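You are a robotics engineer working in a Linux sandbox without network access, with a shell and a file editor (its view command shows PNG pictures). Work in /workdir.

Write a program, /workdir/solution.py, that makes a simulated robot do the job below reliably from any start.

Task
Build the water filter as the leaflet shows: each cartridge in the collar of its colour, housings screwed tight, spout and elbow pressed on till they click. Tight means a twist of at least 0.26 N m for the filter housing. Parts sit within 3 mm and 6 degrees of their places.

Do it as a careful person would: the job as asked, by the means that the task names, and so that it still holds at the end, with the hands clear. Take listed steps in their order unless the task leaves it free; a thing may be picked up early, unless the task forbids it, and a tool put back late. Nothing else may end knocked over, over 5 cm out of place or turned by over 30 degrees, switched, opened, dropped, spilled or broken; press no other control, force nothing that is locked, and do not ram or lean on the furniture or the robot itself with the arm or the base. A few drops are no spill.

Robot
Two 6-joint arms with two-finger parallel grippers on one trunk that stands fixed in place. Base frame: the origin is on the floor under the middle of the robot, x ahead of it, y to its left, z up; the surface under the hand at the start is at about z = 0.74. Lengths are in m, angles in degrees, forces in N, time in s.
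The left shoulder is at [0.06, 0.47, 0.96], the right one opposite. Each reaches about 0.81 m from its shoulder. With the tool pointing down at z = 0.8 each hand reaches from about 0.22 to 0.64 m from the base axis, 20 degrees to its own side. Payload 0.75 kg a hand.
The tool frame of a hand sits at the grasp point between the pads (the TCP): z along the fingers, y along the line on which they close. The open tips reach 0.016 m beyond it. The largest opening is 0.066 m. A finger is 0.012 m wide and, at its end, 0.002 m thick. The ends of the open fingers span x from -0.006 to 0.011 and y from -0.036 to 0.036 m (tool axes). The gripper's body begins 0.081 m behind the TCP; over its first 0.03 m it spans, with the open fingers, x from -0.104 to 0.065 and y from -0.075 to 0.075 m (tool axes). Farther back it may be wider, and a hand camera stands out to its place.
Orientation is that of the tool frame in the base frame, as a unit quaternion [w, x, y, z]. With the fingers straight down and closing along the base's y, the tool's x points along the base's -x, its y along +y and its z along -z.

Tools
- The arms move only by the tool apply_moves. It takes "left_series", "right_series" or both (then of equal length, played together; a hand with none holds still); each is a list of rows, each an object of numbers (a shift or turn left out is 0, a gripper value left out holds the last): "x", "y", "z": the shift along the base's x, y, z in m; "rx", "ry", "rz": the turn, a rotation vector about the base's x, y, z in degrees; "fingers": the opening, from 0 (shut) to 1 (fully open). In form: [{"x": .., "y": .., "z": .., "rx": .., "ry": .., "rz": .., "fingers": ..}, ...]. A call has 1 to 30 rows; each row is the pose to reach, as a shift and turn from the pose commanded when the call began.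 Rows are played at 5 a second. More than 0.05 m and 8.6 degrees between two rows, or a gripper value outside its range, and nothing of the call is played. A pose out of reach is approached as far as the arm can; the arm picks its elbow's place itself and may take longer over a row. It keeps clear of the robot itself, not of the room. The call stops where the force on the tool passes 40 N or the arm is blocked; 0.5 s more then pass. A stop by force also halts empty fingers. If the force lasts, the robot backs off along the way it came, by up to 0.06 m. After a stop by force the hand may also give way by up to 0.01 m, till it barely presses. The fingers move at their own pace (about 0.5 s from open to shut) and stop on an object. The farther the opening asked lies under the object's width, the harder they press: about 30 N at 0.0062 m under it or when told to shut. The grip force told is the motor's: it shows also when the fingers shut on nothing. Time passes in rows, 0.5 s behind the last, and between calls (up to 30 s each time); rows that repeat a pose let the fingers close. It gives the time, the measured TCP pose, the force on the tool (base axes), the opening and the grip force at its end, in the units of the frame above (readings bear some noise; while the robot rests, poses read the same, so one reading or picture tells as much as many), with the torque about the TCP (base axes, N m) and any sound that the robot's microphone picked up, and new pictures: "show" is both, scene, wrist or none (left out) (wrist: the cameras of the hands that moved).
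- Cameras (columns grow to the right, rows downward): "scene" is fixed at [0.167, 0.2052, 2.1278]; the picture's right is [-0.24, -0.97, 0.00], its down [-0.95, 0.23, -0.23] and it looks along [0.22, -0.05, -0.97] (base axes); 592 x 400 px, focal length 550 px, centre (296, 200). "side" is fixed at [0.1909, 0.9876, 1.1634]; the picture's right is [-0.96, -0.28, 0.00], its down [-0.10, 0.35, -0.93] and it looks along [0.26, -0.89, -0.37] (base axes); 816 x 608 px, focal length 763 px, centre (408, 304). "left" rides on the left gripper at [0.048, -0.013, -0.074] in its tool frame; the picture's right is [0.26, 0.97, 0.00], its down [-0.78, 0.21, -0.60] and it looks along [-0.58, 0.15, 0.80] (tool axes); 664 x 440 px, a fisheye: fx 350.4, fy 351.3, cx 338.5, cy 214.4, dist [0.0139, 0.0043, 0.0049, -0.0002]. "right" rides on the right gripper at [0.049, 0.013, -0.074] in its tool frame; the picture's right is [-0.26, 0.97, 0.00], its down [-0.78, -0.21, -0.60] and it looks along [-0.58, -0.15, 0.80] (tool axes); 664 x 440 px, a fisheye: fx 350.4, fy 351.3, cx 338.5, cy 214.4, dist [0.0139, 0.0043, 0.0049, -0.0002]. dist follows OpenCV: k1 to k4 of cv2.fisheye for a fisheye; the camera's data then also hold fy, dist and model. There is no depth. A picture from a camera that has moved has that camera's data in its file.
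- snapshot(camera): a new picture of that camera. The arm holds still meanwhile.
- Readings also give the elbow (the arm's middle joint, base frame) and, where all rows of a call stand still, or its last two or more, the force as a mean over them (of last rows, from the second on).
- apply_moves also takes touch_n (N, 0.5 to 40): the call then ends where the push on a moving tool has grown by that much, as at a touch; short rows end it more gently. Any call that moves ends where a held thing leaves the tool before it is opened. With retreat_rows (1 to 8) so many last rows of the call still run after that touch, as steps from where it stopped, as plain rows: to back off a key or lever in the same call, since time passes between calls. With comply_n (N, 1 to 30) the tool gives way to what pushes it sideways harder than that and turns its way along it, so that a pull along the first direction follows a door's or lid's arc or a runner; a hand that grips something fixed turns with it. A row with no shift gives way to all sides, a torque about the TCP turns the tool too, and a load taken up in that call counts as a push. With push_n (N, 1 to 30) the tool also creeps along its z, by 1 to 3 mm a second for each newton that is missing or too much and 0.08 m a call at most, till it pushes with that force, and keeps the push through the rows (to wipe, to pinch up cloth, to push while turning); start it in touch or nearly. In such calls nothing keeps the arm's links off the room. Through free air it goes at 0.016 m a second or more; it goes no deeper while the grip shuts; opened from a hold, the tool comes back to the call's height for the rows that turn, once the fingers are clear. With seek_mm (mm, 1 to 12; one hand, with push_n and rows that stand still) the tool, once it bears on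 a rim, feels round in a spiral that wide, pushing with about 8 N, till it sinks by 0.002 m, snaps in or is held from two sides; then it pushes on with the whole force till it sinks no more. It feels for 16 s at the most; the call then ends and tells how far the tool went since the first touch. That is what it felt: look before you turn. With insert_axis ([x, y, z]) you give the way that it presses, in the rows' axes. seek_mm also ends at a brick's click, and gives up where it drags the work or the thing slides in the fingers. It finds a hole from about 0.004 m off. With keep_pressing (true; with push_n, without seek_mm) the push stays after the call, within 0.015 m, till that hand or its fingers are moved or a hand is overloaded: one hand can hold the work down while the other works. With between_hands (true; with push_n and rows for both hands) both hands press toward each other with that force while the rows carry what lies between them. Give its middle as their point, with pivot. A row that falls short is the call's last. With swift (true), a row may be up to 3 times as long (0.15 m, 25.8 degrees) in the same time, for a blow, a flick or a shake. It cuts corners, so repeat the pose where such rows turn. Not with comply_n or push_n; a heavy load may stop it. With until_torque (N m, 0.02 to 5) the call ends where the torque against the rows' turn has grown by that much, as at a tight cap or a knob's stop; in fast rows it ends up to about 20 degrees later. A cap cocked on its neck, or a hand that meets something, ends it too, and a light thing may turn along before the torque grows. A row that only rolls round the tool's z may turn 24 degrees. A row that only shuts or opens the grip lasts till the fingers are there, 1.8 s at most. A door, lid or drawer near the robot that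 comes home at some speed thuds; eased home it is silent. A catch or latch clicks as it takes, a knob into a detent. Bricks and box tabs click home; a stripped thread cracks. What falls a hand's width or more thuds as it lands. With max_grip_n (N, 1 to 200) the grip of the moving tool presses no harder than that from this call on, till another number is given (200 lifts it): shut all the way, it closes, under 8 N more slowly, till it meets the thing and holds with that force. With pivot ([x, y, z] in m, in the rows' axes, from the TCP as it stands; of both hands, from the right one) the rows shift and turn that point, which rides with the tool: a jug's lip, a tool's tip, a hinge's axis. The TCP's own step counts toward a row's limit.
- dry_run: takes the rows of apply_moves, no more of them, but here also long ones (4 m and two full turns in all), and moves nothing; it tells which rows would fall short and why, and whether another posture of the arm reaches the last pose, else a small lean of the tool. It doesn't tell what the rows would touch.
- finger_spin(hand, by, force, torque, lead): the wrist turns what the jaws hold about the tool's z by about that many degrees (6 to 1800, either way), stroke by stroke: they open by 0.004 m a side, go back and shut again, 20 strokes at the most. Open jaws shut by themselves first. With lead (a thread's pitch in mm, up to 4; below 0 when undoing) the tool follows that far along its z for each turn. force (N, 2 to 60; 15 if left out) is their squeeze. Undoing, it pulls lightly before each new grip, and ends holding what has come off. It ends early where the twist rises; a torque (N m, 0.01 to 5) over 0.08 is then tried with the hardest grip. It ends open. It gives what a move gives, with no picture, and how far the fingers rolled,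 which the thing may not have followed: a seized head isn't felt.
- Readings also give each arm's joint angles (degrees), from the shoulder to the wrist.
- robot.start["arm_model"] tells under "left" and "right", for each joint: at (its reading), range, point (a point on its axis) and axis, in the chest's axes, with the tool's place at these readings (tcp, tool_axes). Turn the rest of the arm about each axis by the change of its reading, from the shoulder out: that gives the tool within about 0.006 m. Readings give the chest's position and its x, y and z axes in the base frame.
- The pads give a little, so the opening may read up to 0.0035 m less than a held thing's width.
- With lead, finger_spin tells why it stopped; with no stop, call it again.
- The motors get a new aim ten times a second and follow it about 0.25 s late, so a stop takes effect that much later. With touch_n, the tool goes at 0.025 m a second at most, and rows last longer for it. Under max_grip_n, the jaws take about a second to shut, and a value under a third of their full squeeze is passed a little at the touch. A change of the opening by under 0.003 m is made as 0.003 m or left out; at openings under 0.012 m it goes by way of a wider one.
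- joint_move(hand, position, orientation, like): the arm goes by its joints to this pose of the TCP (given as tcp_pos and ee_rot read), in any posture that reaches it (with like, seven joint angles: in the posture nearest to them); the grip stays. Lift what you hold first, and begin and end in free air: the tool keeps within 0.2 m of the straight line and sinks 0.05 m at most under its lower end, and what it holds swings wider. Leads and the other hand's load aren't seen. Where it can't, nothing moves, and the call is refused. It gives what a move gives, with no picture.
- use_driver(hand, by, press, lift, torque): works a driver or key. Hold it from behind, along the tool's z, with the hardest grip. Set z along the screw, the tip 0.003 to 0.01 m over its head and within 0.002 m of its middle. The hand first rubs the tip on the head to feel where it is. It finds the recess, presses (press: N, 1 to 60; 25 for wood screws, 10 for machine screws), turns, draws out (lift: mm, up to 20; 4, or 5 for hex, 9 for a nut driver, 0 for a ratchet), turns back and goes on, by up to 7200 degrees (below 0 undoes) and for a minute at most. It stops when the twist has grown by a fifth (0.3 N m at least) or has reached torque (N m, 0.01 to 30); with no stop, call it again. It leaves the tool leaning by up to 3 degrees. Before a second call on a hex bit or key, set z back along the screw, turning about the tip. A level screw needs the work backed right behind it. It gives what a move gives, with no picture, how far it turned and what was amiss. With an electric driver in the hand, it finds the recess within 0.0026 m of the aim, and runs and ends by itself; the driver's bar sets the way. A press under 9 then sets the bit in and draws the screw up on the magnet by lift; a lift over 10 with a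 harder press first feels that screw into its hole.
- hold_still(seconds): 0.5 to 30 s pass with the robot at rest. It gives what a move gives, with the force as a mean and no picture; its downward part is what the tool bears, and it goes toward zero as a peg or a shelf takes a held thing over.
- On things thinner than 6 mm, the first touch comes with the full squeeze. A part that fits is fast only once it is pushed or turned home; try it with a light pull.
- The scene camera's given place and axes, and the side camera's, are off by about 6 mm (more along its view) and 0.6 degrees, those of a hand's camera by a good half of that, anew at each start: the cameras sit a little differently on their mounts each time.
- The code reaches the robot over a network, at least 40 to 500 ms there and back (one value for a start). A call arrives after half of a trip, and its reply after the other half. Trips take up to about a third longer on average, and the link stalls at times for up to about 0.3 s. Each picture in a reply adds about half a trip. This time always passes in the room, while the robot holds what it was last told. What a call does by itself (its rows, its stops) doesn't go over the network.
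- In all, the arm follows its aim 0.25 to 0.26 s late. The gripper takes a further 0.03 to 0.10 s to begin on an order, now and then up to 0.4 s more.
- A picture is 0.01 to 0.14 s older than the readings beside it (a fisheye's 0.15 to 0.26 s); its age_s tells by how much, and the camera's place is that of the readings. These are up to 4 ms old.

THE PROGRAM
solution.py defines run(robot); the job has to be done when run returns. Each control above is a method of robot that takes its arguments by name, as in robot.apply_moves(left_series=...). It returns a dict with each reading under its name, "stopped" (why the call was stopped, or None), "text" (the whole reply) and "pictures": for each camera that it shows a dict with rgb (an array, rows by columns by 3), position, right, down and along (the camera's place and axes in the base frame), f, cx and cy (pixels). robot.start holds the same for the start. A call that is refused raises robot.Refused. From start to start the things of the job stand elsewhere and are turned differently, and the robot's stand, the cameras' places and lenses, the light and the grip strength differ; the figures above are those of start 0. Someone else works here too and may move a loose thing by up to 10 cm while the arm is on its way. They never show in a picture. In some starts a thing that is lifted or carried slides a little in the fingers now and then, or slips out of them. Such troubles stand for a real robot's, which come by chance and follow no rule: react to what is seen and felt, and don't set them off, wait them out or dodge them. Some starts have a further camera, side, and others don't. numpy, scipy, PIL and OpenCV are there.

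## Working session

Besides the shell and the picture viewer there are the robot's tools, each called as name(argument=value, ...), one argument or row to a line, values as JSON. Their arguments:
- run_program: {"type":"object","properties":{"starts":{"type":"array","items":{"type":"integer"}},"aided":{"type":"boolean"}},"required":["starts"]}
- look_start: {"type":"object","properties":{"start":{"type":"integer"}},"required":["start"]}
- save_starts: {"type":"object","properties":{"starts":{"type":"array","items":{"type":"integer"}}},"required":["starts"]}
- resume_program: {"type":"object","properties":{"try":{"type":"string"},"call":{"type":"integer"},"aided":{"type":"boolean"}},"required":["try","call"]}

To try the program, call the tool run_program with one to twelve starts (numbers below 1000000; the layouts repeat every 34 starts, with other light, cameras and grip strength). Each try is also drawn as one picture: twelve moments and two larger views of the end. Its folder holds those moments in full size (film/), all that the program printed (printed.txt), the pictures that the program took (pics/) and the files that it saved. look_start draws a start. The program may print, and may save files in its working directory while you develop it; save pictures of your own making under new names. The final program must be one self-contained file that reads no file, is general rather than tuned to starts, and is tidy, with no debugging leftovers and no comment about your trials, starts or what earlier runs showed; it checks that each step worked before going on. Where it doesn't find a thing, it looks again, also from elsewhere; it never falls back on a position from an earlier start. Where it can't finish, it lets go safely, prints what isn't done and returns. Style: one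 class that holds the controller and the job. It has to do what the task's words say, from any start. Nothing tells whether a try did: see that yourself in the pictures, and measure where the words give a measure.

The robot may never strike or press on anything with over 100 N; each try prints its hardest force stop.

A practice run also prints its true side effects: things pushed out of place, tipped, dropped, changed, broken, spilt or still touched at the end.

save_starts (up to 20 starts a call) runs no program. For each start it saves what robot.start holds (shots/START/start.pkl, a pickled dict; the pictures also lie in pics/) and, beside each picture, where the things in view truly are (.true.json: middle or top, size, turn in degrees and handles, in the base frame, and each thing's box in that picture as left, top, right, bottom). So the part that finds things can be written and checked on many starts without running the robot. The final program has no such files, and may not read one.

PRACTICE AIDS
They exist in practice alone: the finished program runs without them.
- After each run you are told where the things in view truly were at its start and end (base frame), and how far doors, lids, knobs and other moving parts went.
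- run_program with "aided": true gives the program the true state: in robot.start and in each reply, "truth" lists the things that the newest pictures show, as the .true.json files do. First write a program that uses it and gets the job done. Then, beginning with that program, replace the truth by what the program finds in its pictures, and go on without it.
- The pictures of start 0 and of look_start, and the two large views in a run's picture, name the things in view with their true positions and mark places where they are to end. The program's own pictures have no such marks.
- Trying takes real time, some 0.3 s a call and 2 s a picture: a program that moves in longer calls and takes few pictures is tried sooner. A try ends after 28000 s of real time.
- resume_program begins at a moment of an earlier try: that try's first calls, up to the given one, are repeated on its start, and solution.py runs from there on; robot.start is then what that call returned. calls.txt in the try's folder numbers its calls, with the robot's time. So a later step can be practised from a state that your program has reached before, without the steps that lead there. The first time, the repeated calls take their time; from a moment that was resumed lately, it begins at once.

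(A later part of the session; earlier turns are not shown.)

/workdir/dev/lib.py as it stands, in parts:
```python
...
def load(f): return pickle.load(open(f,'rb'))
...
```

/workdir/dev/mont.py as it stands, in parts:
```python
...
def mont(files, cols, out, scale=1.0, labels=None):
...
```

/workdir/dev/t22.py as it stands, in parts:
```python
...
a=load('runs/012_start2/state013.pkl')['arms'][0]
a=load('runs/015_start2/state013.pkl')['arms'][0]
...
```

```bash
cd /workdir && for f in dev/b.sh dev/proxy.py dev/xb.py dev/x1.py dev/x2.py dev/s.sh dev/lib.py; do echo "#### $f"; cat $f; done
```

```text
#### dev/b.sh
#!/bin/bash
cd /workdir; cat src/*.py dev/proxy.py "$@" > solution.py; python3 -m py_compile solution.py
#### dev/proxy.py


import pickle, time, os
np.set_printoptions(precision=1,suppress=True,linewidth=200)
LOGF=open('log.txt','w')
def L(*a): print(*a,file=LOGF,flush=True)
class Proxy:
    def __init__(s,r): s.r=r; s.start=r.start; s.Refused=r.Refused; s.n=0; s.truth=r.start.get('truth'); s.last=r.start; s.t0=time.time(); s.job=None
    def __getattr__(s,name):
        def f(**kw):
            s.n+=1; t=time.time(); r=getattr(s.r,name)(**kw); dt=time.time()-t
            if r.get('truth'): s.truth=r['truth']
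            if name=='snapshot': L(f'  [{s.n}] snap',kw['camera'],'%.1fs'%dt); return r
            s.last=r; h=kw.get('hand') or ('left' if 'left_series' in kw else 'right')
            extra=[l for l in r['text'].split('\n') if not l.startswith(('clock','left_','right_','chest','left joints','right joints','stops so far'))]
            L(f'  [{s.n}]',name[:6],h[0],len(kw.get(h+'_series',[])),{k:v for k,v in kw.items() if 'series' not in k} or '','t%.0f'%r['clock'],'%.1fs'%dt,np.array(r[h+'_tcp_pos'])*1e3,'F',r[h+'_contact_force'],'Mz',r[h+'_moment'][2],'w%.1f/%.0f'%(r[h+'_grip_width']*1e3,r[h+'_grip_force']),*extra)
            return r
        return f
class Dev(FilterBuilder):
    def look(s,arm):
        v=super().look(arm)
        pickle.dump(dict(picture=v.picture,pose=v.pose,table_colour=v.table_colour,tool=arm.pose,opening=arm.opening,truth=s.robot.truth,base=s.base,hand=arm.hand,read=arm.read,grip=arm.grip),open(f'v{s.robot.n:03d}.pkl','wb')); return v
    def play(s,arm,poses,*a,**k):
        r=super().play(arm,poses,*a,**k)
        L('       miss',gap(poses[-1],arm.pose)/UNITS); return r
    def dump(s):
        pickle.dump({k:v for k,v in s.__dict__.items() if k!='robot'},open(f'state{s.robot.n:03d}.pkl','wb')); L('STATE',s.robot.n)
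    def true(s,name,near=None):
        T=[t for t in s.robot.truth or [] if name in t['name']]
        return min(T,key=lambda t:0 if near is None else norm(np.array(t['centre'])-near[:3,3]),default=None)
def tpose(t):
    T=frame([*t['centre'][:2],t['centre'][2]-t['size'][2]/2],rot(t['yaw']*DEG*Z))
    return T@frame([0,-.0075,0]) if 'elbow' in t['name'] else T
#### dev/xb.py
def restore(robot,f):
    j=Dev.__new__(Dev); j.__dict__.update(pickle.load(open('/workdir/runs/'+f,'rb'))); j.robot=Proxy(robot)
    if 'left_tcp_pos' in robot.start: j.note(robot.start)
    for a in j.arms: a.command=a.command if np.shape(getattr(a,'command',0))==(4,4) else forward(a,a.read-droop(a.read))
    return j
PAD=np.array([.004,0,.009])
def grasp(P,z,yaw,tilt,low=.0007,side=0):
    A=pointing(yaw,tilt*DEG); T=frame(P[:3,3]+z*Z-A@(PAD+side*Y),A)
    return moved(T,max(0,P[2,3]+low-apply(T,FINGER_PIECES[0])[:,2].min())*Z)
def tr(j,name,P):
    t=j.true(name,P); L('   truth',t and (t['name'],t['centre'],t['yaw'],t['tilt'],t['size'])); return t
def xpick(j,a,name,shape,near,z,dyaw,tilt,squeeze=200,opening=.066,side=0):
    P=tpose(min([t for t in j.all if name in t['name']],key=lambda t:norm(np.array(t['centre'][:2])-near)))
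    yaw=heading(P[:3,3]-shoulder(a))+dyaw*DEG
    j.travel(a,grasp(P,z,yaw,tilt,side=side)@frame(-.05*Z),opening); v=j.look(a)
    (sc,Q),=search(v,shape,[frame(axes=P[:3,:3])],np.r_[P[:2,3],TABLE],.03); Q,su=fit([v],shape,Q,[3,3,1.5,.3,.3,5])
    L(name,'found',sc,su,gap(P,Q)/UNITS); G=grasp(Q,z,yaw,tilt,side=side); j.go(a,G); L('miss',gap(G,a.pose)/UNITS)
    j.set_fingers(a,0,squeeze); a.load=SimpleNamespace(shape=shape,pose=Q,name=name); a.grip=inv(a.pose)@Q
def xhand(j,a):
    v=j.look(a); Q,su=fit([v],a.load.shape,a.pose@a.grip,[3,3,3,4,4,4],about=a.pose[:3,3],spans=(16,8,4,2.5)); L('inhand',su,gap(a.grip,inv(a.pose)@Q)/UNITS,'at',Q[:3,3]/MM,Q[:2,2]/DEG); a.grip=inv(a.pose)@Q; tr(j,a.load.name,Q)
    B,su=fit([v],BASE,j.base,[2,2,2,.3,.3,.3],others=[(a.load.shape,Q)]); L('base',su,gap(j.base,B)/UNITS); tr(j,'filter base',B)
    return B if su>.5 else j.base
def over(a,B,x,z,dyaw):
    p=apply(B,[x,0,z]); yaw=heading(p-shoulder(a))+dyaw*DEG; T=inv(a.grip)
    return frame(p,rot((yaw+np.pi/2-heading(T[:3,1]))*Z))@T
def leave(j,a,w=.066):
    j.set_fingers(a,w); n=a.load.name; a.load=None; P=a.pose; j.play(a,line(a.pose,a.pose@frame(-.05*Z)),rest=1); j.look(a); tr(j,n,P)
def now(j,name,P):
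    T=[t for t in j.reply.get('truth') or [] if name in t['name']]
    t=min(T,key=lambda t:norm(np.array(t['centre'])-P[:3,3]),default=None); L('   now',name,t and (t['centre'],t['yaw'],t['tilt'],t['foot_top_z'])); return t
#### dev/x1.py
def run(robot):
    j=Dev(Proxy(robot))
    for a in j.arms: j.park(a)
    c=j.robot.snapshot(camera='scene')['pictures']['scene']; T=j.robot.truth
    pickle.dump(dict(picture=c,truth=T),open('scene.pkl','wb')); v=make_view(c,camera_pose(c)); t0=time.time()
    f=search(v,BASE,turns(120),BENCH,BENCH_REACH,2); j.base=f[0][1]; B=tpose([t for t in T if t['name']=='filter base'][0])
    L('BASE',f[0][0],f[1][0],gap(B,j.base)/UNITS,time.time()-t0)
    j.calibrate(); L('CAL',gap(B,j.base)/UNITS,[len(a.sights) for a in j.arms],time.time()-j.robot.t0); j.dump()
#### dev/x2.py
def run(robot):
    j=restore(robot,'015_start2/state013.pkl'); a,b=j.arms; B=j.B; j.look(a)
    a.grip=pickle.load(open('/workdir/runs/015_start2/v013.pkl','rb'))['grip']
    at=lambda z,y=0: B@frame([-STUB,0,z],rot(y*DEG*Z))@inv(a.grip)
    j.play(a,line(a.pose,at(.048),.005)); j.play(a,line(a.pose,at(.0295),.005),free=False); now(j,'elbow',a.pose)
    for F in (4,8,12,16,20):
        j.play(a,[at(.0295)],free=False,push=F); now(j,'elbow',a.pose); L([(k,v) for k,v in j.reply.items() if 'heard' in k or 'sound' in k],j.reply['left_moment'])
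    j.play(a,[at(.0295)],free=False); now(j,'elbow',a.pose)
    for y in (4,8,12):
        j.play(a,[at(.0295,y)],free=False); now(j,'elbow',a.pose)
    j.set_fingers(a,.035); a.load=None; j.play(a,line(a.pose,a.pose@frame(-.05*Z))); now(j,'elbow',a.pose); now(j,'filter base',a.pose)
    for p,yaw,tilt in(((.42,.1,.96),-40,0),((.55,.0,.96),-40,35),((.3,.3,.96),20,10)):
        G=frame(p,pointing(yaw*DEG,tilt*DEG)); j.travel(a,moved(G,.03*Z)); L('repeat')
        q=backward(a,G); s=np.where(q-backward(a,moved(G,.01*Z))<-1e-4,-1,1)
        for k in range(4): j.play(a,[forward(a,q-s*.6*DEG)]*2+[G])
        for k in range(2): j.note(j.robot.hold_still(seconds=2)); L('creep',gap(G,a.pose)/UNITS)
#### dev/s.sh
#!/bin/bash
cd /workdir; d=${1:-$(ls -d runs/* | tail -1)}; date; echo $d; cat $d/log.txt | sed 's/apply_ //; s/\[ */[/g' | tr -s ' ' | cut -c1-${2:-330}; tail -1 $d/calls.txt; python3 dev/mont.py dev/a.png ${3:-4} ${4:-0.55} $(ls $d/pics/*.png | tail -12)
#### dev/lib.py
import glob,pickle,sys,time,json
sys.path.insert(0,'/workdir/dev')
for _f in sorted(glob.glob('/workdir/src/*.py')): exec(compile(open(_f).read(),_f,'exec'))
from mont import mont
from lay import things
from scipy.optimize import least_squares
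np.set_printoptions(precision=2,suppress=True,linewidth=200)
def load(f): return pickle.load(open(f,'rb'))
def draw(v,items,z=2,crop=None,spacing=.012):
    im=cv2.resize(v.picture['rgb'][...,::-1],None,fx=z,fy=z,interpolation=cv2.INTER_CUBIC); U=[]
    for it in items:
        uv=project(v,apply(it[1],outline(it[0],it[1],v.pose[:3,3],spacing=spacing)[0])); U.append(uv)
        for u in uv: cv2.circle(im,tuple((((u+.5)*z-.5)*16).round().clip(-1e6,1e6).astype(int).tolist()),12,it[2] if len(it)>2 else (0,255,0),-1,cv2.LINE_AA,4)
    if crop:
        u=U[0]; c=(u.min(0)+u.max(0))/2*z; im=cv2.warpAffine(im,np.float32([[1,0,round(crop[0]/2-c[0])],[0,1,round(crop[1]/2-c[1])]]),crop)
    return im
SH={'housing seal':SEAL,'centring ring':RING,'filter housing':HOUSING,'inlet elbow':ELBOW,'sediment cartridge':CARTRIDGES['yellow'],'carbon cartridge':CARTRIDGES['black'],'resin cartridge':CARTRIDGES['orange'],'filter base':BASE}
def tpose(t):
    T=frame([*t['centre'][:2],.74],rot(t['yaw']*DEG*Z))
    return T@frame([0,-.0075,0]) if 'elbow' in t['name'] else T

def spose(t,flip):
    return None
def lv(f):
    c=load(f); v=make_view(c['picture'],c['pose'],c['table_colour']); v.c=c
    for sg in(1,-1):
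        for p in FINGER_PIECES: cover(v,apply(c['tool'],(p+Y*c['opening']/2)*[1,sg,1]))
    return v
def tp(t):
    T=frame([*t['centre'][:2],t['centre'][2]-t['size'][2]/2],rot(t['yaw']*DEG*Z))
    return T@frame([0,-.0075,0]) if 'elbow' in t['name'] else T
```

```bash
cd /workdir && cat dev/lay.py dev/mont.py && ls runs | tail -30 && ls runs/018_start34 && cat dev/t23.py dev/t24.py dev/t25.py
```

```text
import json,glob,pickle,numpy as np
def things(s):
    T={}
    out=[]
    for f in glob.glob(f'/workdir/shots/{s}/pics/*.true.json'):
        for t in json.load(open(f))['things']:
            k=(t['name'],tuple(t.get('centre',t.get('top',[0]))))
            if k not in T: T[k]=t; out.append(t)
    return out
if __name__=='__main__':
    import collections
    by=collections.defaultdict(list)
    for s in range(34):
        T=things(s)
        d=pickle.load(open(f'/workdir/shots/{s}/start.pkl','rb'))
        for t in T: by[t['name']].append(t)
        b=[t for t in T if t['name']=='filter base'][0]
        sp=[t for t in T if t['name']=='swivel spout']
        el=[t for t in T if t['name']=='inlet elbow']
        print(s,len(T),'side' in d['pictures'],b['centre'],b['yaw'],'| sp',[(t['centre'],t['yaw'],t['tilt']) for t in sp],'| el',[(t['centre'][:2],t['yaw'],t['tilt']) for t in el], d['pictures']['scene']['position'].round(2),d['pictures']['scene']['f'])
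    for n,v in by.items():
        c=np.array([t['centre'] for t in v]); print(n,len(v),c.min(0),c.max(0),set(tuple(t['size']) for t in v),set(t['tilt'] for t in v))
import cv2, numpy as np, sys
def mont(files, cols, out, scale=1.0, labels=None):
    ims=[cv2.imread(f) if isinstance(f,str) else f for f in files]
    h=max(i.shape[0] for i in ims); w=max(i.shape[1] for i in ims)
    rows=(len(ims)+cols-1)//cols
    M=np.zeros((rows*h,cols*w,3),np.uint8)
    for k,i in enumerate(ims):
        i=i.copy()
        if labels: cv2.putText(i,str(labels[k]),(4,16),0,0.55,(0,255,255),2)
        M[k//cols*h:k//cols*h+i.shape[0],k%cols*w:k%cols*w+i.shape[1]]=i
    if scale!=1: M=cv2.resize(M,None,fx=scale,fy=scale,interpolation=cv2.INTER_AREA if scale<1 else cv2.INTER_CUBIC)
    cv2.imwrite(out,M)
if __name__=='__main__':
    out,cols,scale=sys.argv[1:4]
    fs=sys.argv[4:]
    mont(fs,int(cols),out,float(scale),[f[-28:] for f in fs])
003_start3
004_start0
005_start10
005_start2
005_start7
006_start2
007_start2
008_start2
009_start2
010_start2
010_start5
011_start2
012_start2
013_start2
014_start2
015_start2
016_start2
017_start2
018_start34
018_start45
018_start53
018_start58
018_start59
018_start61
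calls.txt
film
film.png
log.txt
pics
printed.txt
scene.pkl
solution.py
state030.pkl
v008.pkl
v010.pkl
v012.pkl
v014.pkl
v016.pkl
v020.pkl
v022.pkl
v024.pkl
v026.pkl
v028.pkl
exec(open('/workdir/dev/lib.py').read())
for d in sorted(glob.glob('runs/018*')):
    s=load(d+'/scene.pkl'); c=s['picture']; v=make_view(c,camera_pose(c)); b=tp([t for t in s['truth'] if t['name']=='filter base'][0]); t0=time.time()
    f=search(v,BASE+SLAB,turns(120),BENCH,BENCH_REACH,2,margin=.004,step=.0025); print(d,f[0][0],f[1][0],gap(b,f[0][1])/UNITS,time.time()-t0)
st=load('runs/018_start45/state028.pkl'); j=FilterBuilder.__new__(FilterBuilder); j.__dict__.update(st)
def J(f,n): f0=f(np.zeros(n)); return np.array([(f(d*1e-3)-f0)*1e3 for d in np.eye(n)]).T
def test(name,views):
    Q=[[backward(a,j.viewpoint(a,j.base[:3,3],w,r*DEG,s*DEG,range(l,70,5))) for r,s,l,w in views] for a in j.arms]
    def mis(x):
        B=moved(j.base,[*x[30:32]*.01,0],x[32]*DEG*Z); o=[x]
        for a,e,qs in zip(j.arms,x[:30].reshape(2,15)*ERROR_SPREAD,Q):
            m=camera_mount(a,e); o+=[gap(tool_pose(a,q,e)@m,B@inv(j.base)@forward(a,q)@a.mount)/UNITS/np.repeat([.7,.17],3) for q in qs]+[apply(m,inv(a.mount)[:3,3])/.0004]
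        return np.concatenate(o)
    A=J(mis,33); C=np.linalg.inv(A.T@A); print(name,'base',np.sqrt(np.diag(C))[30:]*[10,10,1],'travel',sum(abs(np.diff(qs,axis=0)).max(1).sum() for qs in Q)/DEG)
    a=j.arms[0]
    for p,y,t in(((.3,.45,.75),0,0),((.72,.4,.76),0,40),((.45,.1,.9),60,0),((.45,.1,.9),-150,0),((.45,.25,.8),-75,52)):
        T=frame(p,pointing(y*DEG,t*DEG)); q=backward(a,T); h=backward(a,T@frame(-.05*Z))
        def out(x):
            e=x[:15]*ERROR_SPREAD; tr=tool_pose(a,q,e); cam=tool_pose(a,h,e)@camera_mount(a,e); ray=cam[:3,:3]@apply(inv(forward(a,h)@a.mount),p)
            hit=cam[:3,3]+ray*(p[2]-cam[2,3])/ray[2]; return np.r_[(gap(T,tr)/UNITS),(hit-tr[:3,3])[:2]/MM]
        G=J(out,33); print('    ',np.sqrt(np.diag(G@C@G.T)))
test('old',[(0,0,5,.27),(70,30,30,.27),(130,-20,15,.27),(0,25,25,.27),(-70,-30,35,.27),(-130,20,25,.27)])
test('new',[(-75,25,25,.27),(-70,-30,35,.27),(0,0,5,.27),(70,30,30,.27),(75,-20,15,.27)])
test('b',[(-120,20,5,.25),(-50,-35,45,.22),(0,0,0,.2),(50,35,45,.22),(120,-20,5,.25)])
exec(open('/workdir/dev/lib.py').read())
from scipy.optimize import minimize
D=[]
for d in sorted(glob.glob('runs/018*'))+['runs/006_start2']:
    st=load(sorted(glob.glob(d+'/state*'))[0]); s=int(d.split('start')[1])%34; W=tp([t for t in things(s) if t['name']=='filter base'][0]); W[2,3]=TABLE
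    if not st['arms'][0].sights: continue
    for a in st['arms']:
        def mis(x):
            e=x[:15]*np.r_[[DEG]*9,UNITS]; m=camera_mount(a,e); u=x[15:21]*UNITS
            return np.concatenate([apply(m,np.median(a.tips,0))/.0005]+[gap(moved(tool_pose(a,q,e),u[:3],u[3:],shoulder(a))@frame(x[21:24]*MM)@m,W@eye)/UNITS/np.repeat([.6,.15],3) for q,eye in a.sights])
        x0=np.r_[a.errors/np.r_[[DEG]*9,UNITS],np.zeros(9)]; r=mis(x0); J=np.array([(mis(x0+d*1e-3)-r)*1e3 for d in np.eye(24)]).T; D.append((J,J@x0-r))
def nll(s): 
    o=0
    for J,y in D: C=J*s**2@J.T+np.eye(len(y)); o+=y@np.linalg.solve(C,y)+np.linalg.slogdet(C)[1]
    return o
s0=np.r_[ERROR_SPREAD/np.r_[[DEG]*9,UNITS],3,3,0,0,0,.3,0,0,0]; print(nll(s0))
s1=s0.copy(); s1[17]=3; print(nll(s1)); s1[[18,19]]=.3; print(nll(s1)); s1[21:]=1
r=minimize(nll,s1); s=abs(r.x); print(r.fun,s)
for J,y in D: print((s**2*(J.T@np.linalg.solve(J*s**2@J.T+np.eye(len(y)),y))).round(1))
exec(open('/workdir/dev/lib.py').read())
ims=[]
for d in sorted(glob.glob('runs/018*')):
    c=load(d+'/scene.pkl')['picture']
    for v in [make_view(c,camera_pose(c)),lv(sorted(glob.glob(d+'/v*'))[6])]:
        im=v.picture['rgb'][...,::-1].copy(); m=likeness(v,'table')*v.open>.5; im[m]=im[m]*.5+[0,100,0]; ims.append(cv2.resize(im,(480,320)))
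mont(ims,4,'dev/a.png')
```

View /workdir/start0/pics/000_side.png

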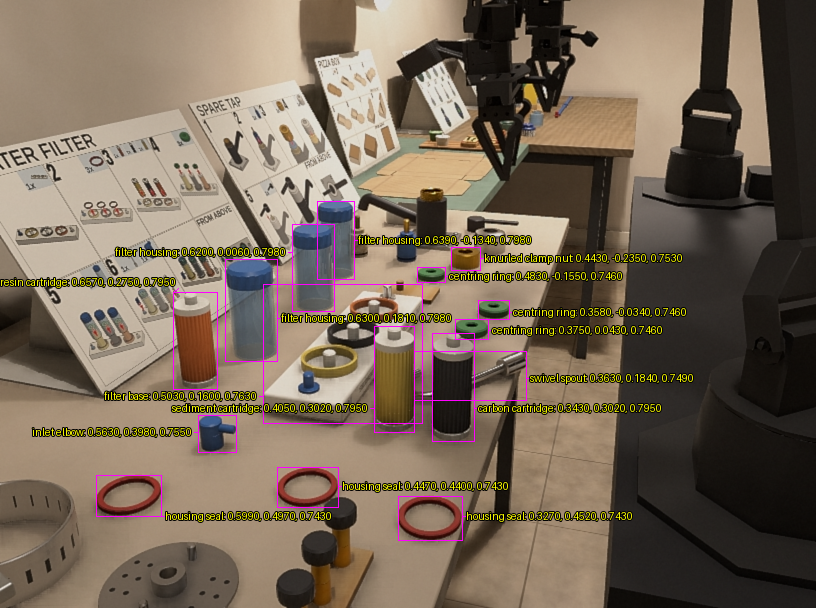

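```bash
cd /workdir && python3 - <<'E'
exec(open('/workdir/dev/lib.py').read())
ims=[]
for d in sorted(glob.glob('runs/018*')):
    c=load(d+'/scene.pkl')['picture']; ims.append(cv2.resize(c['rgb'][40:340,60:560,::-1],None,fx=1.6,fy=1.6,interpolation=cv2.INTER_CUBIC))
mont(ims,2,'dev/a.png')
s=load('runs/018_start34/scene.pkl')
for t in s['truth']: print(t['name'],t['centre'],t['size'],t['yaw'])
print(s['truth'][0])
E
nproc; free -g
```

```text
filter base [0.503, 0.16, 0.763] [0.33, 0.092, 0.046] -90.0
housing seal [0.327, 0.452, 0.743] [0.056, 0.056, 0.006] 111.0
sediment cartridge [0.405, 0.302, 0.795] [0.041, 0.041, 0.111] -4.0
centring ring [0.375, 0.043, 0.746] [0.046, 0.046, 0.012] 58.0
housing seal [0.599, 0.497, 0.743] [0.056, 0.056, 0.006] 178.0
carbon cartridge [0.343, 0.302, 0.795] [0.041, 0.041, 0.111] -14.0
centring ring [0.483, -0.155, 0.746] [0.046, 0.046, 0.012] 77.0
housing seal [0.447, 0.44, 0.743] [0.056, 0.056, 0.006] 61.0
resin cartridge [0.657, 0.275, 0.795] [0.041, 0.041, 0.111] 30.0
centring ring [0.358, -0.034, 0.746] [0.046, 0.046, 0.012] 64.0
filter housing [0.63, 0.181, 0.798] [0.056, 0.056, 0.117] -70.0
filter housing [0.62, 0.006, 0.798] [0.056, 0.056, 0.117] 48.0
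filter housing [0.639, -0.134, 0.798] [0.056, 0.056, 0.117] 41.0
inlet elbow [0.563, 0.398, 0.755] [0.023, 0.038, 0.03] 92.0
swivel spout [0.363, 0.184, 0.749] [0.023, 0.073, 0.156] -128.0
tall thumb nut [0.378, 0.617, 0.775] [0.025, 0.025, 0.054] -90.0
{'name': 'filter base', 'centre': [0.503, 0.16, 0.763], 'size': [0.33, 0.092, 0.046], 'yaw': -90.0, 'tilt': 0, 'foot_top_z': [0.74, 0.786]}
2
               total        used        free      shared  buff/cache   available
Mem:               3           0           3           0           0           3
Swap:              0           0           0
```

View /workdir/dev/a.png

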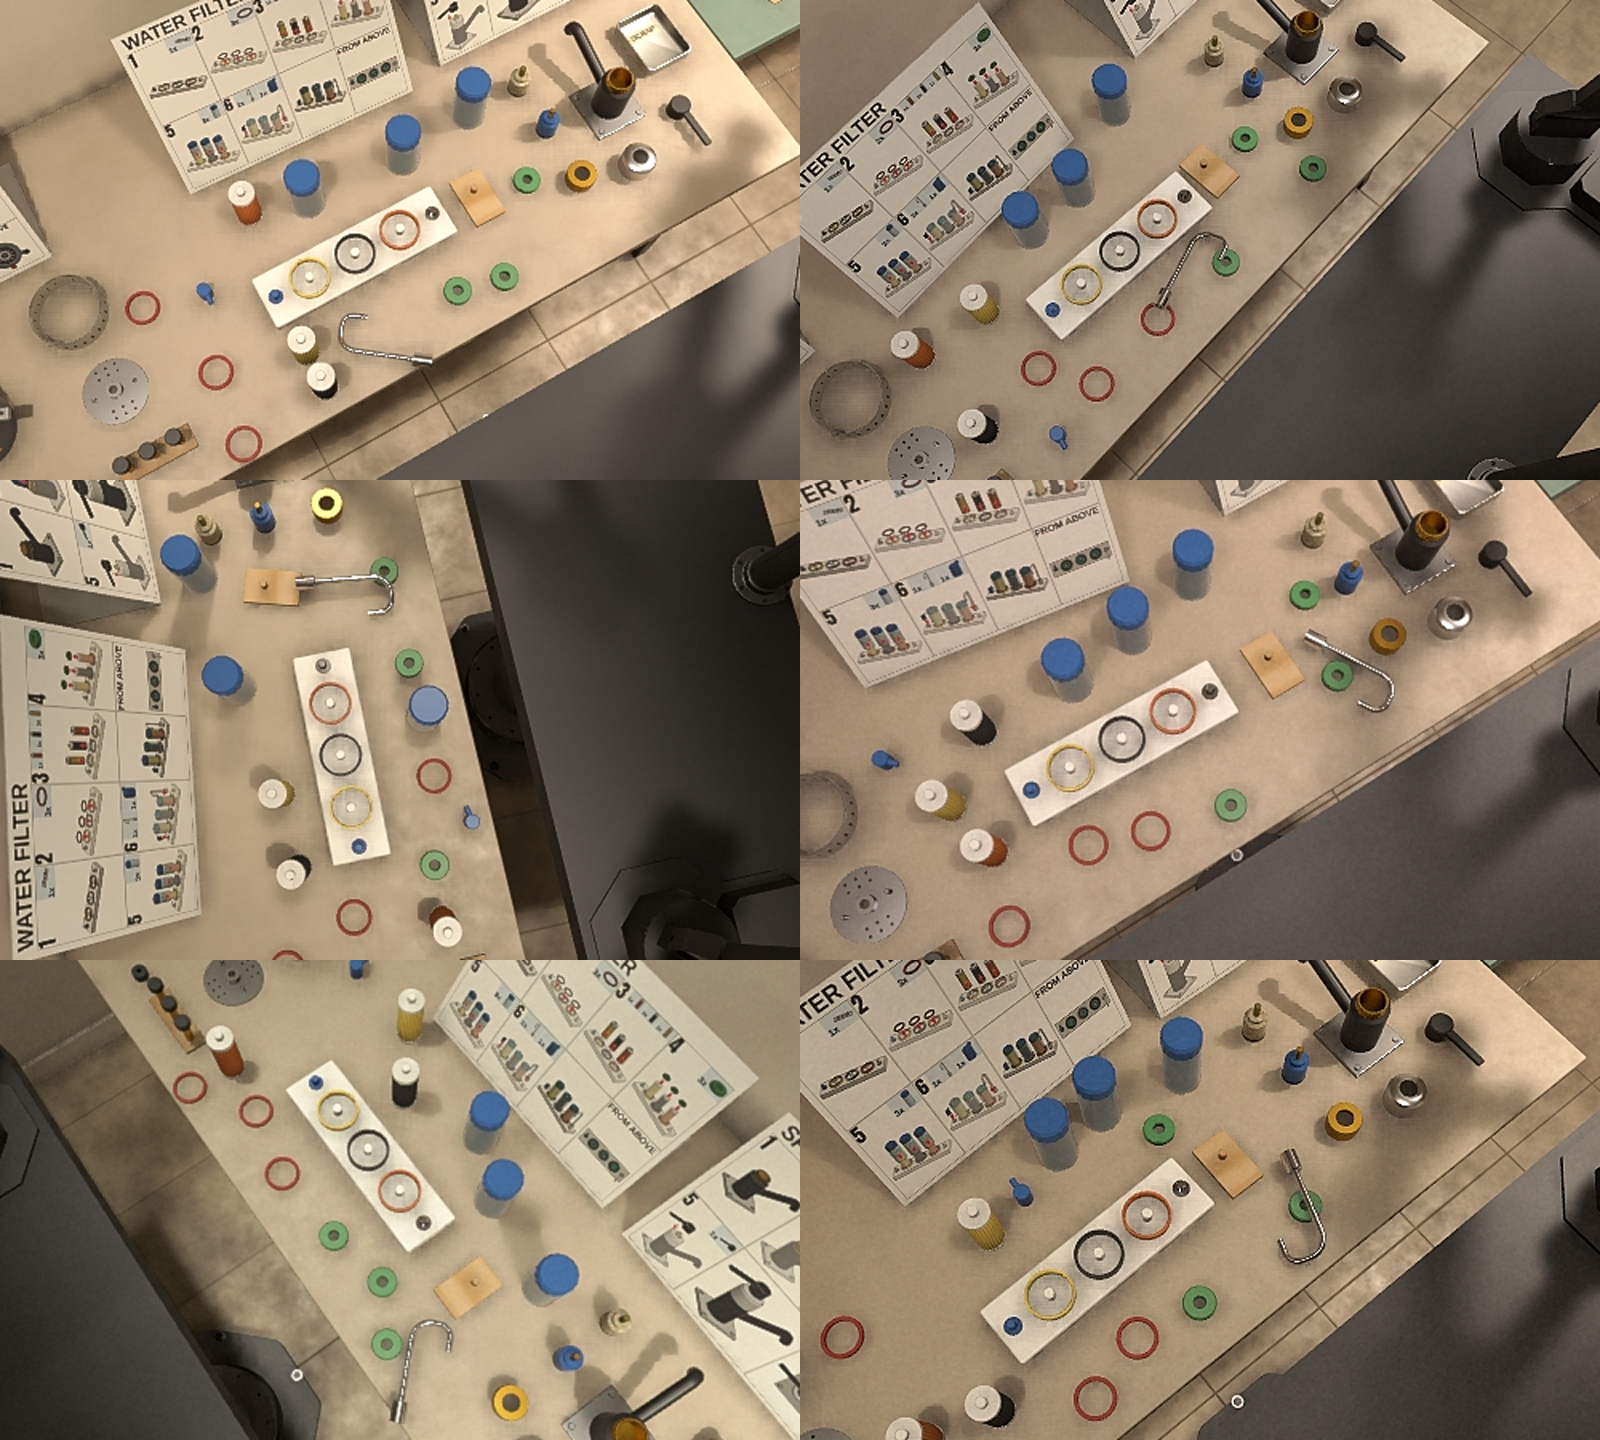

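```bash
cd /workdir && python3 - <<'E'
exec(open('/workdir/dev/lib.py').read())
ims=[load(f)['picture']['rgb'][...,::-1] for f in sorted(glob.glob('runs/018_start58/v*'))]
mont(ims,4,'dev/a.png',.6)
E
cat runs/018_start58/log.txt | cut -c1-200 | head -20; cat dev/t20.py dev/t21.py dev/t22.py | cut -c1-400
```

```text
  [1] apply_ l 30  t7 6.7s [ 255.   700.5 1076.8] F [5.8, 5.4, 2.4] Mz 0.11 w66.0/0
       miss [ 2.2  0.7 -3.2 -0.2  0.2 -0.4]
  [2] apply_ r 30  t14 7.0s [ 252.8 -700.4 1078.7] F [6.9, -4.8, 3.3] Mz -0.12 w66.0/0
       miss [-0.  -0.6 -1.3  0.   0.6 -0.1]
  [3] snap scene 1.6s
BASE 0.32401567697525024 0.17877408862113953 [5. 4. 0. 0. 0. 2.] 6.7494189739227295
  [4] apply_ l 30  t25 10.5s [355.9 157.5 954. ] F [1.6, -1.4, 3.7] Mz -0.07 w66.0/0
  [5] apply_ l 4  t27 2.7s [298.6 100.8 941.5] F [-0.4, 3.0, 2.2] Mz -0.06 w66.0/0
       miss [-4.   1.5 -1.3  0.5  0.2  0.3]
  [6] snap left 2.5s
  [7] apply_ l 21  t33 6.1s [284.2 259.8 961.1] F [5.5, -4.7, 0.9] Mz -0.01 w66.0/0
       miss [ 0.1 -1.3  1.1  0.3  0.4 -0.1]
  [8] snap left 3.1s
  [9] apply_ l 10  t38 4.2s [355.9 167.7 912.9] F [-5.2, 6.1, -1.4] Mz -0.11 w66.0/0
       miss [ 1.1  0.6  0.4 -0.5 -0.1  0.4]
  [10] snap left 2.2s
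  [11] apply_ l 10  t42 4.0s [255.1 247.4 948.2] F [4.4, -6.7, -0.2] Mz 0.13 w66.0/0
       miss [-0.4 -0.5  0.7  0.4  0.3  0. ]
  [12] snap left 2.5s
  [13] apply_ l 18  t48 4.0s [422.9 238.  948.7] F [-7.7, 2.3, -1.3] Mz 0.05 w66.0/0
exec(open('/workdir/dev/lib.py').read())
V=[lv(f'runs/015_start2/v0{k}.pkl') for k in (29,31,33)]
turns=lambda T,n:[frame(axes=rot(a*Z))@T for a in np.arange(n)*2*np.pi/n]
SP=[r for f in(-1,1) for r in turns(frame([0,0,.011],rot(f*90*DEG*Y))@frame([0,.015,-.08]),72)]
A=[[(382,50),(379,168),(381,455),(377,480),(360,505),(335,517),(300,523),(260,522),(232,518),(210,497),(198,470),(195,437)],
[(262,112),(299,198),(378,412),(380,435),(366,462),(340,485),(300,502),(278,503),(252,488),(232,462),(222,445)],
[(417,160),(382,250),(315,405),(298,432),(270,444),(230,440),(190,425),(168,408),(161,385),(166,350)]]
for v,a in zip(V,A):
    f=search(v,SPOUT,SP,np.array([.381,-.178,.74]),.05,2,margin=.006)
    P,su=fit([v],SPOUT,f[0][1],[5,5,4,4,4,5],about=apply(f[0][1],[0,0,.08]),spans=(5,5,2.5))
    u=project(v,apply(P,outline(SPOUT,P,v.pose[:3,3],spacing=1)[0])); c=(u.min(0)+u.max(0))/2*3
    px=(np.array(a)-np.round(300-c)+.5)/3-.5
    W=np.array([least_squares(lambda x:project(v,np.r_[x,.752])-p,[.38,-.18]).x for p in px])
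    e=unit(W[2]-W[0]); print(W[0],heading(e)/DEG); print(np.round(np.c_[(W-W[0])@[-e[1],e[0]],(W-W[0])@e]/MM,1).tolist())
exec(open('/workdir/dev/lib.py').read())
from scipy.spatial import cKDTree
V=[lv(f'runs/015_start2/v0{k}.pkl') for k in (29,31,33)]
def mk(p):
    N=[(0,0,p[0]),(0,0,p[3])]+[(0,p[k],p[k+1]) for k in range(4,len(p),2)]
    return [upright('chrome',0,p[0],p[1])]+[tube('chrome',a,b,p[2]) for a,b in zip(N,N[1:])]
p=np.array([31,11.4,4.4,131,-7,146,-22,151.5,-40,151,-51,144,-56.5,130,-56.5,112.])
e=level(30*DEG); P=frame([.303,-.195,.7515],np.c_[np.cross(np.cross(Z,e),e),np.cross(Z,e),e])
for it in range(5):
    S=mk(p); P,su=fit(V,S,P,[5,5,2,3,3,5],spans=(5,5,2.5)); print(su,P[:3,3]/MM,P[:3,2],P[:3,1])
    E=[]
    for v in V:
        Q,N,C=outline(S,P,v.pose[:3,3],spacing=.005); e,n,_,ok=find_edges(v,apply(P,Q),N@P[:3,:3].T,C,2.5); E.append((e[ok],n[ok]))
    def res(x):
        T=moved(P,x[-6:-3]*MM,x[-3:]*DEG); S=mk(p+x[:-6]); o=[x*.7]
        for v,(e,n) in zip(V,E):
            u=project(v,apply(T,outline(S,T,v.pose[:3,3],spacing=.003)[0])); o.append(((u[cKDTree(u).query(e)[1]]-e)*n).sum(1))
        return np.concatenate(o)
    x=np.zeros(len(p)+6); r=res(x); J=np.array([(res(d*.2)-res(-d*.2))/.4 for d in np.eye(len(x))]).T; w=1/(1+r**2)*(abs(J).max(1)<8)
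    x=-np.linalg.solve(J.T*w@J,J.T*w@r); p+=x[:-6]; P=moved(P,x[-6:-3]*MM,x[-3:]*DEG); print(p)
mont([draw(v,[(mk(p),P)],3,(600,600)) for v in V],3,'dev/a.png'); pickle.dump(P,open('dev/spout2.pkl','wb'))
exec(open('/workdir/dev/lib.py').read())
def jac(a,q): return np.array([gap(forward(a,q),forward(a,q+d*1e-5))*1e5 for d in np.eye(6)]).T
def est(a,T,d,F):
    q=backward(a,T); J=jac(a,q); dq=np.linalg.solve(J,np.array(d)*UNITS); tau=J[:3].T@F; print('dq',dq/DEG,'tau',tau,'K',tau/dq)
a=load('runs/012_start2/state013.pkl')['arms'][0]
a=load('runs/015_start2/state013.pkl')['arms'][0]
f=open('runs/017_start2/k.pkl','rb'); D=[];Tq=[]
while 1:
    try: h,c,q,F,M=pickle.load(f)
    except EOFError: break
    D.append(q-droop(q)-c); Tq.append(jac(a,q).T@np.r_[F,M]); print(D[-1]/DEG,Tq[-1])
D=np.array(D)[:6];Tq=np.array(Tq)[:6]
print([np.polyfit(D[:,k],Tq[:,k],1).round(1) for k in range(6)])
```

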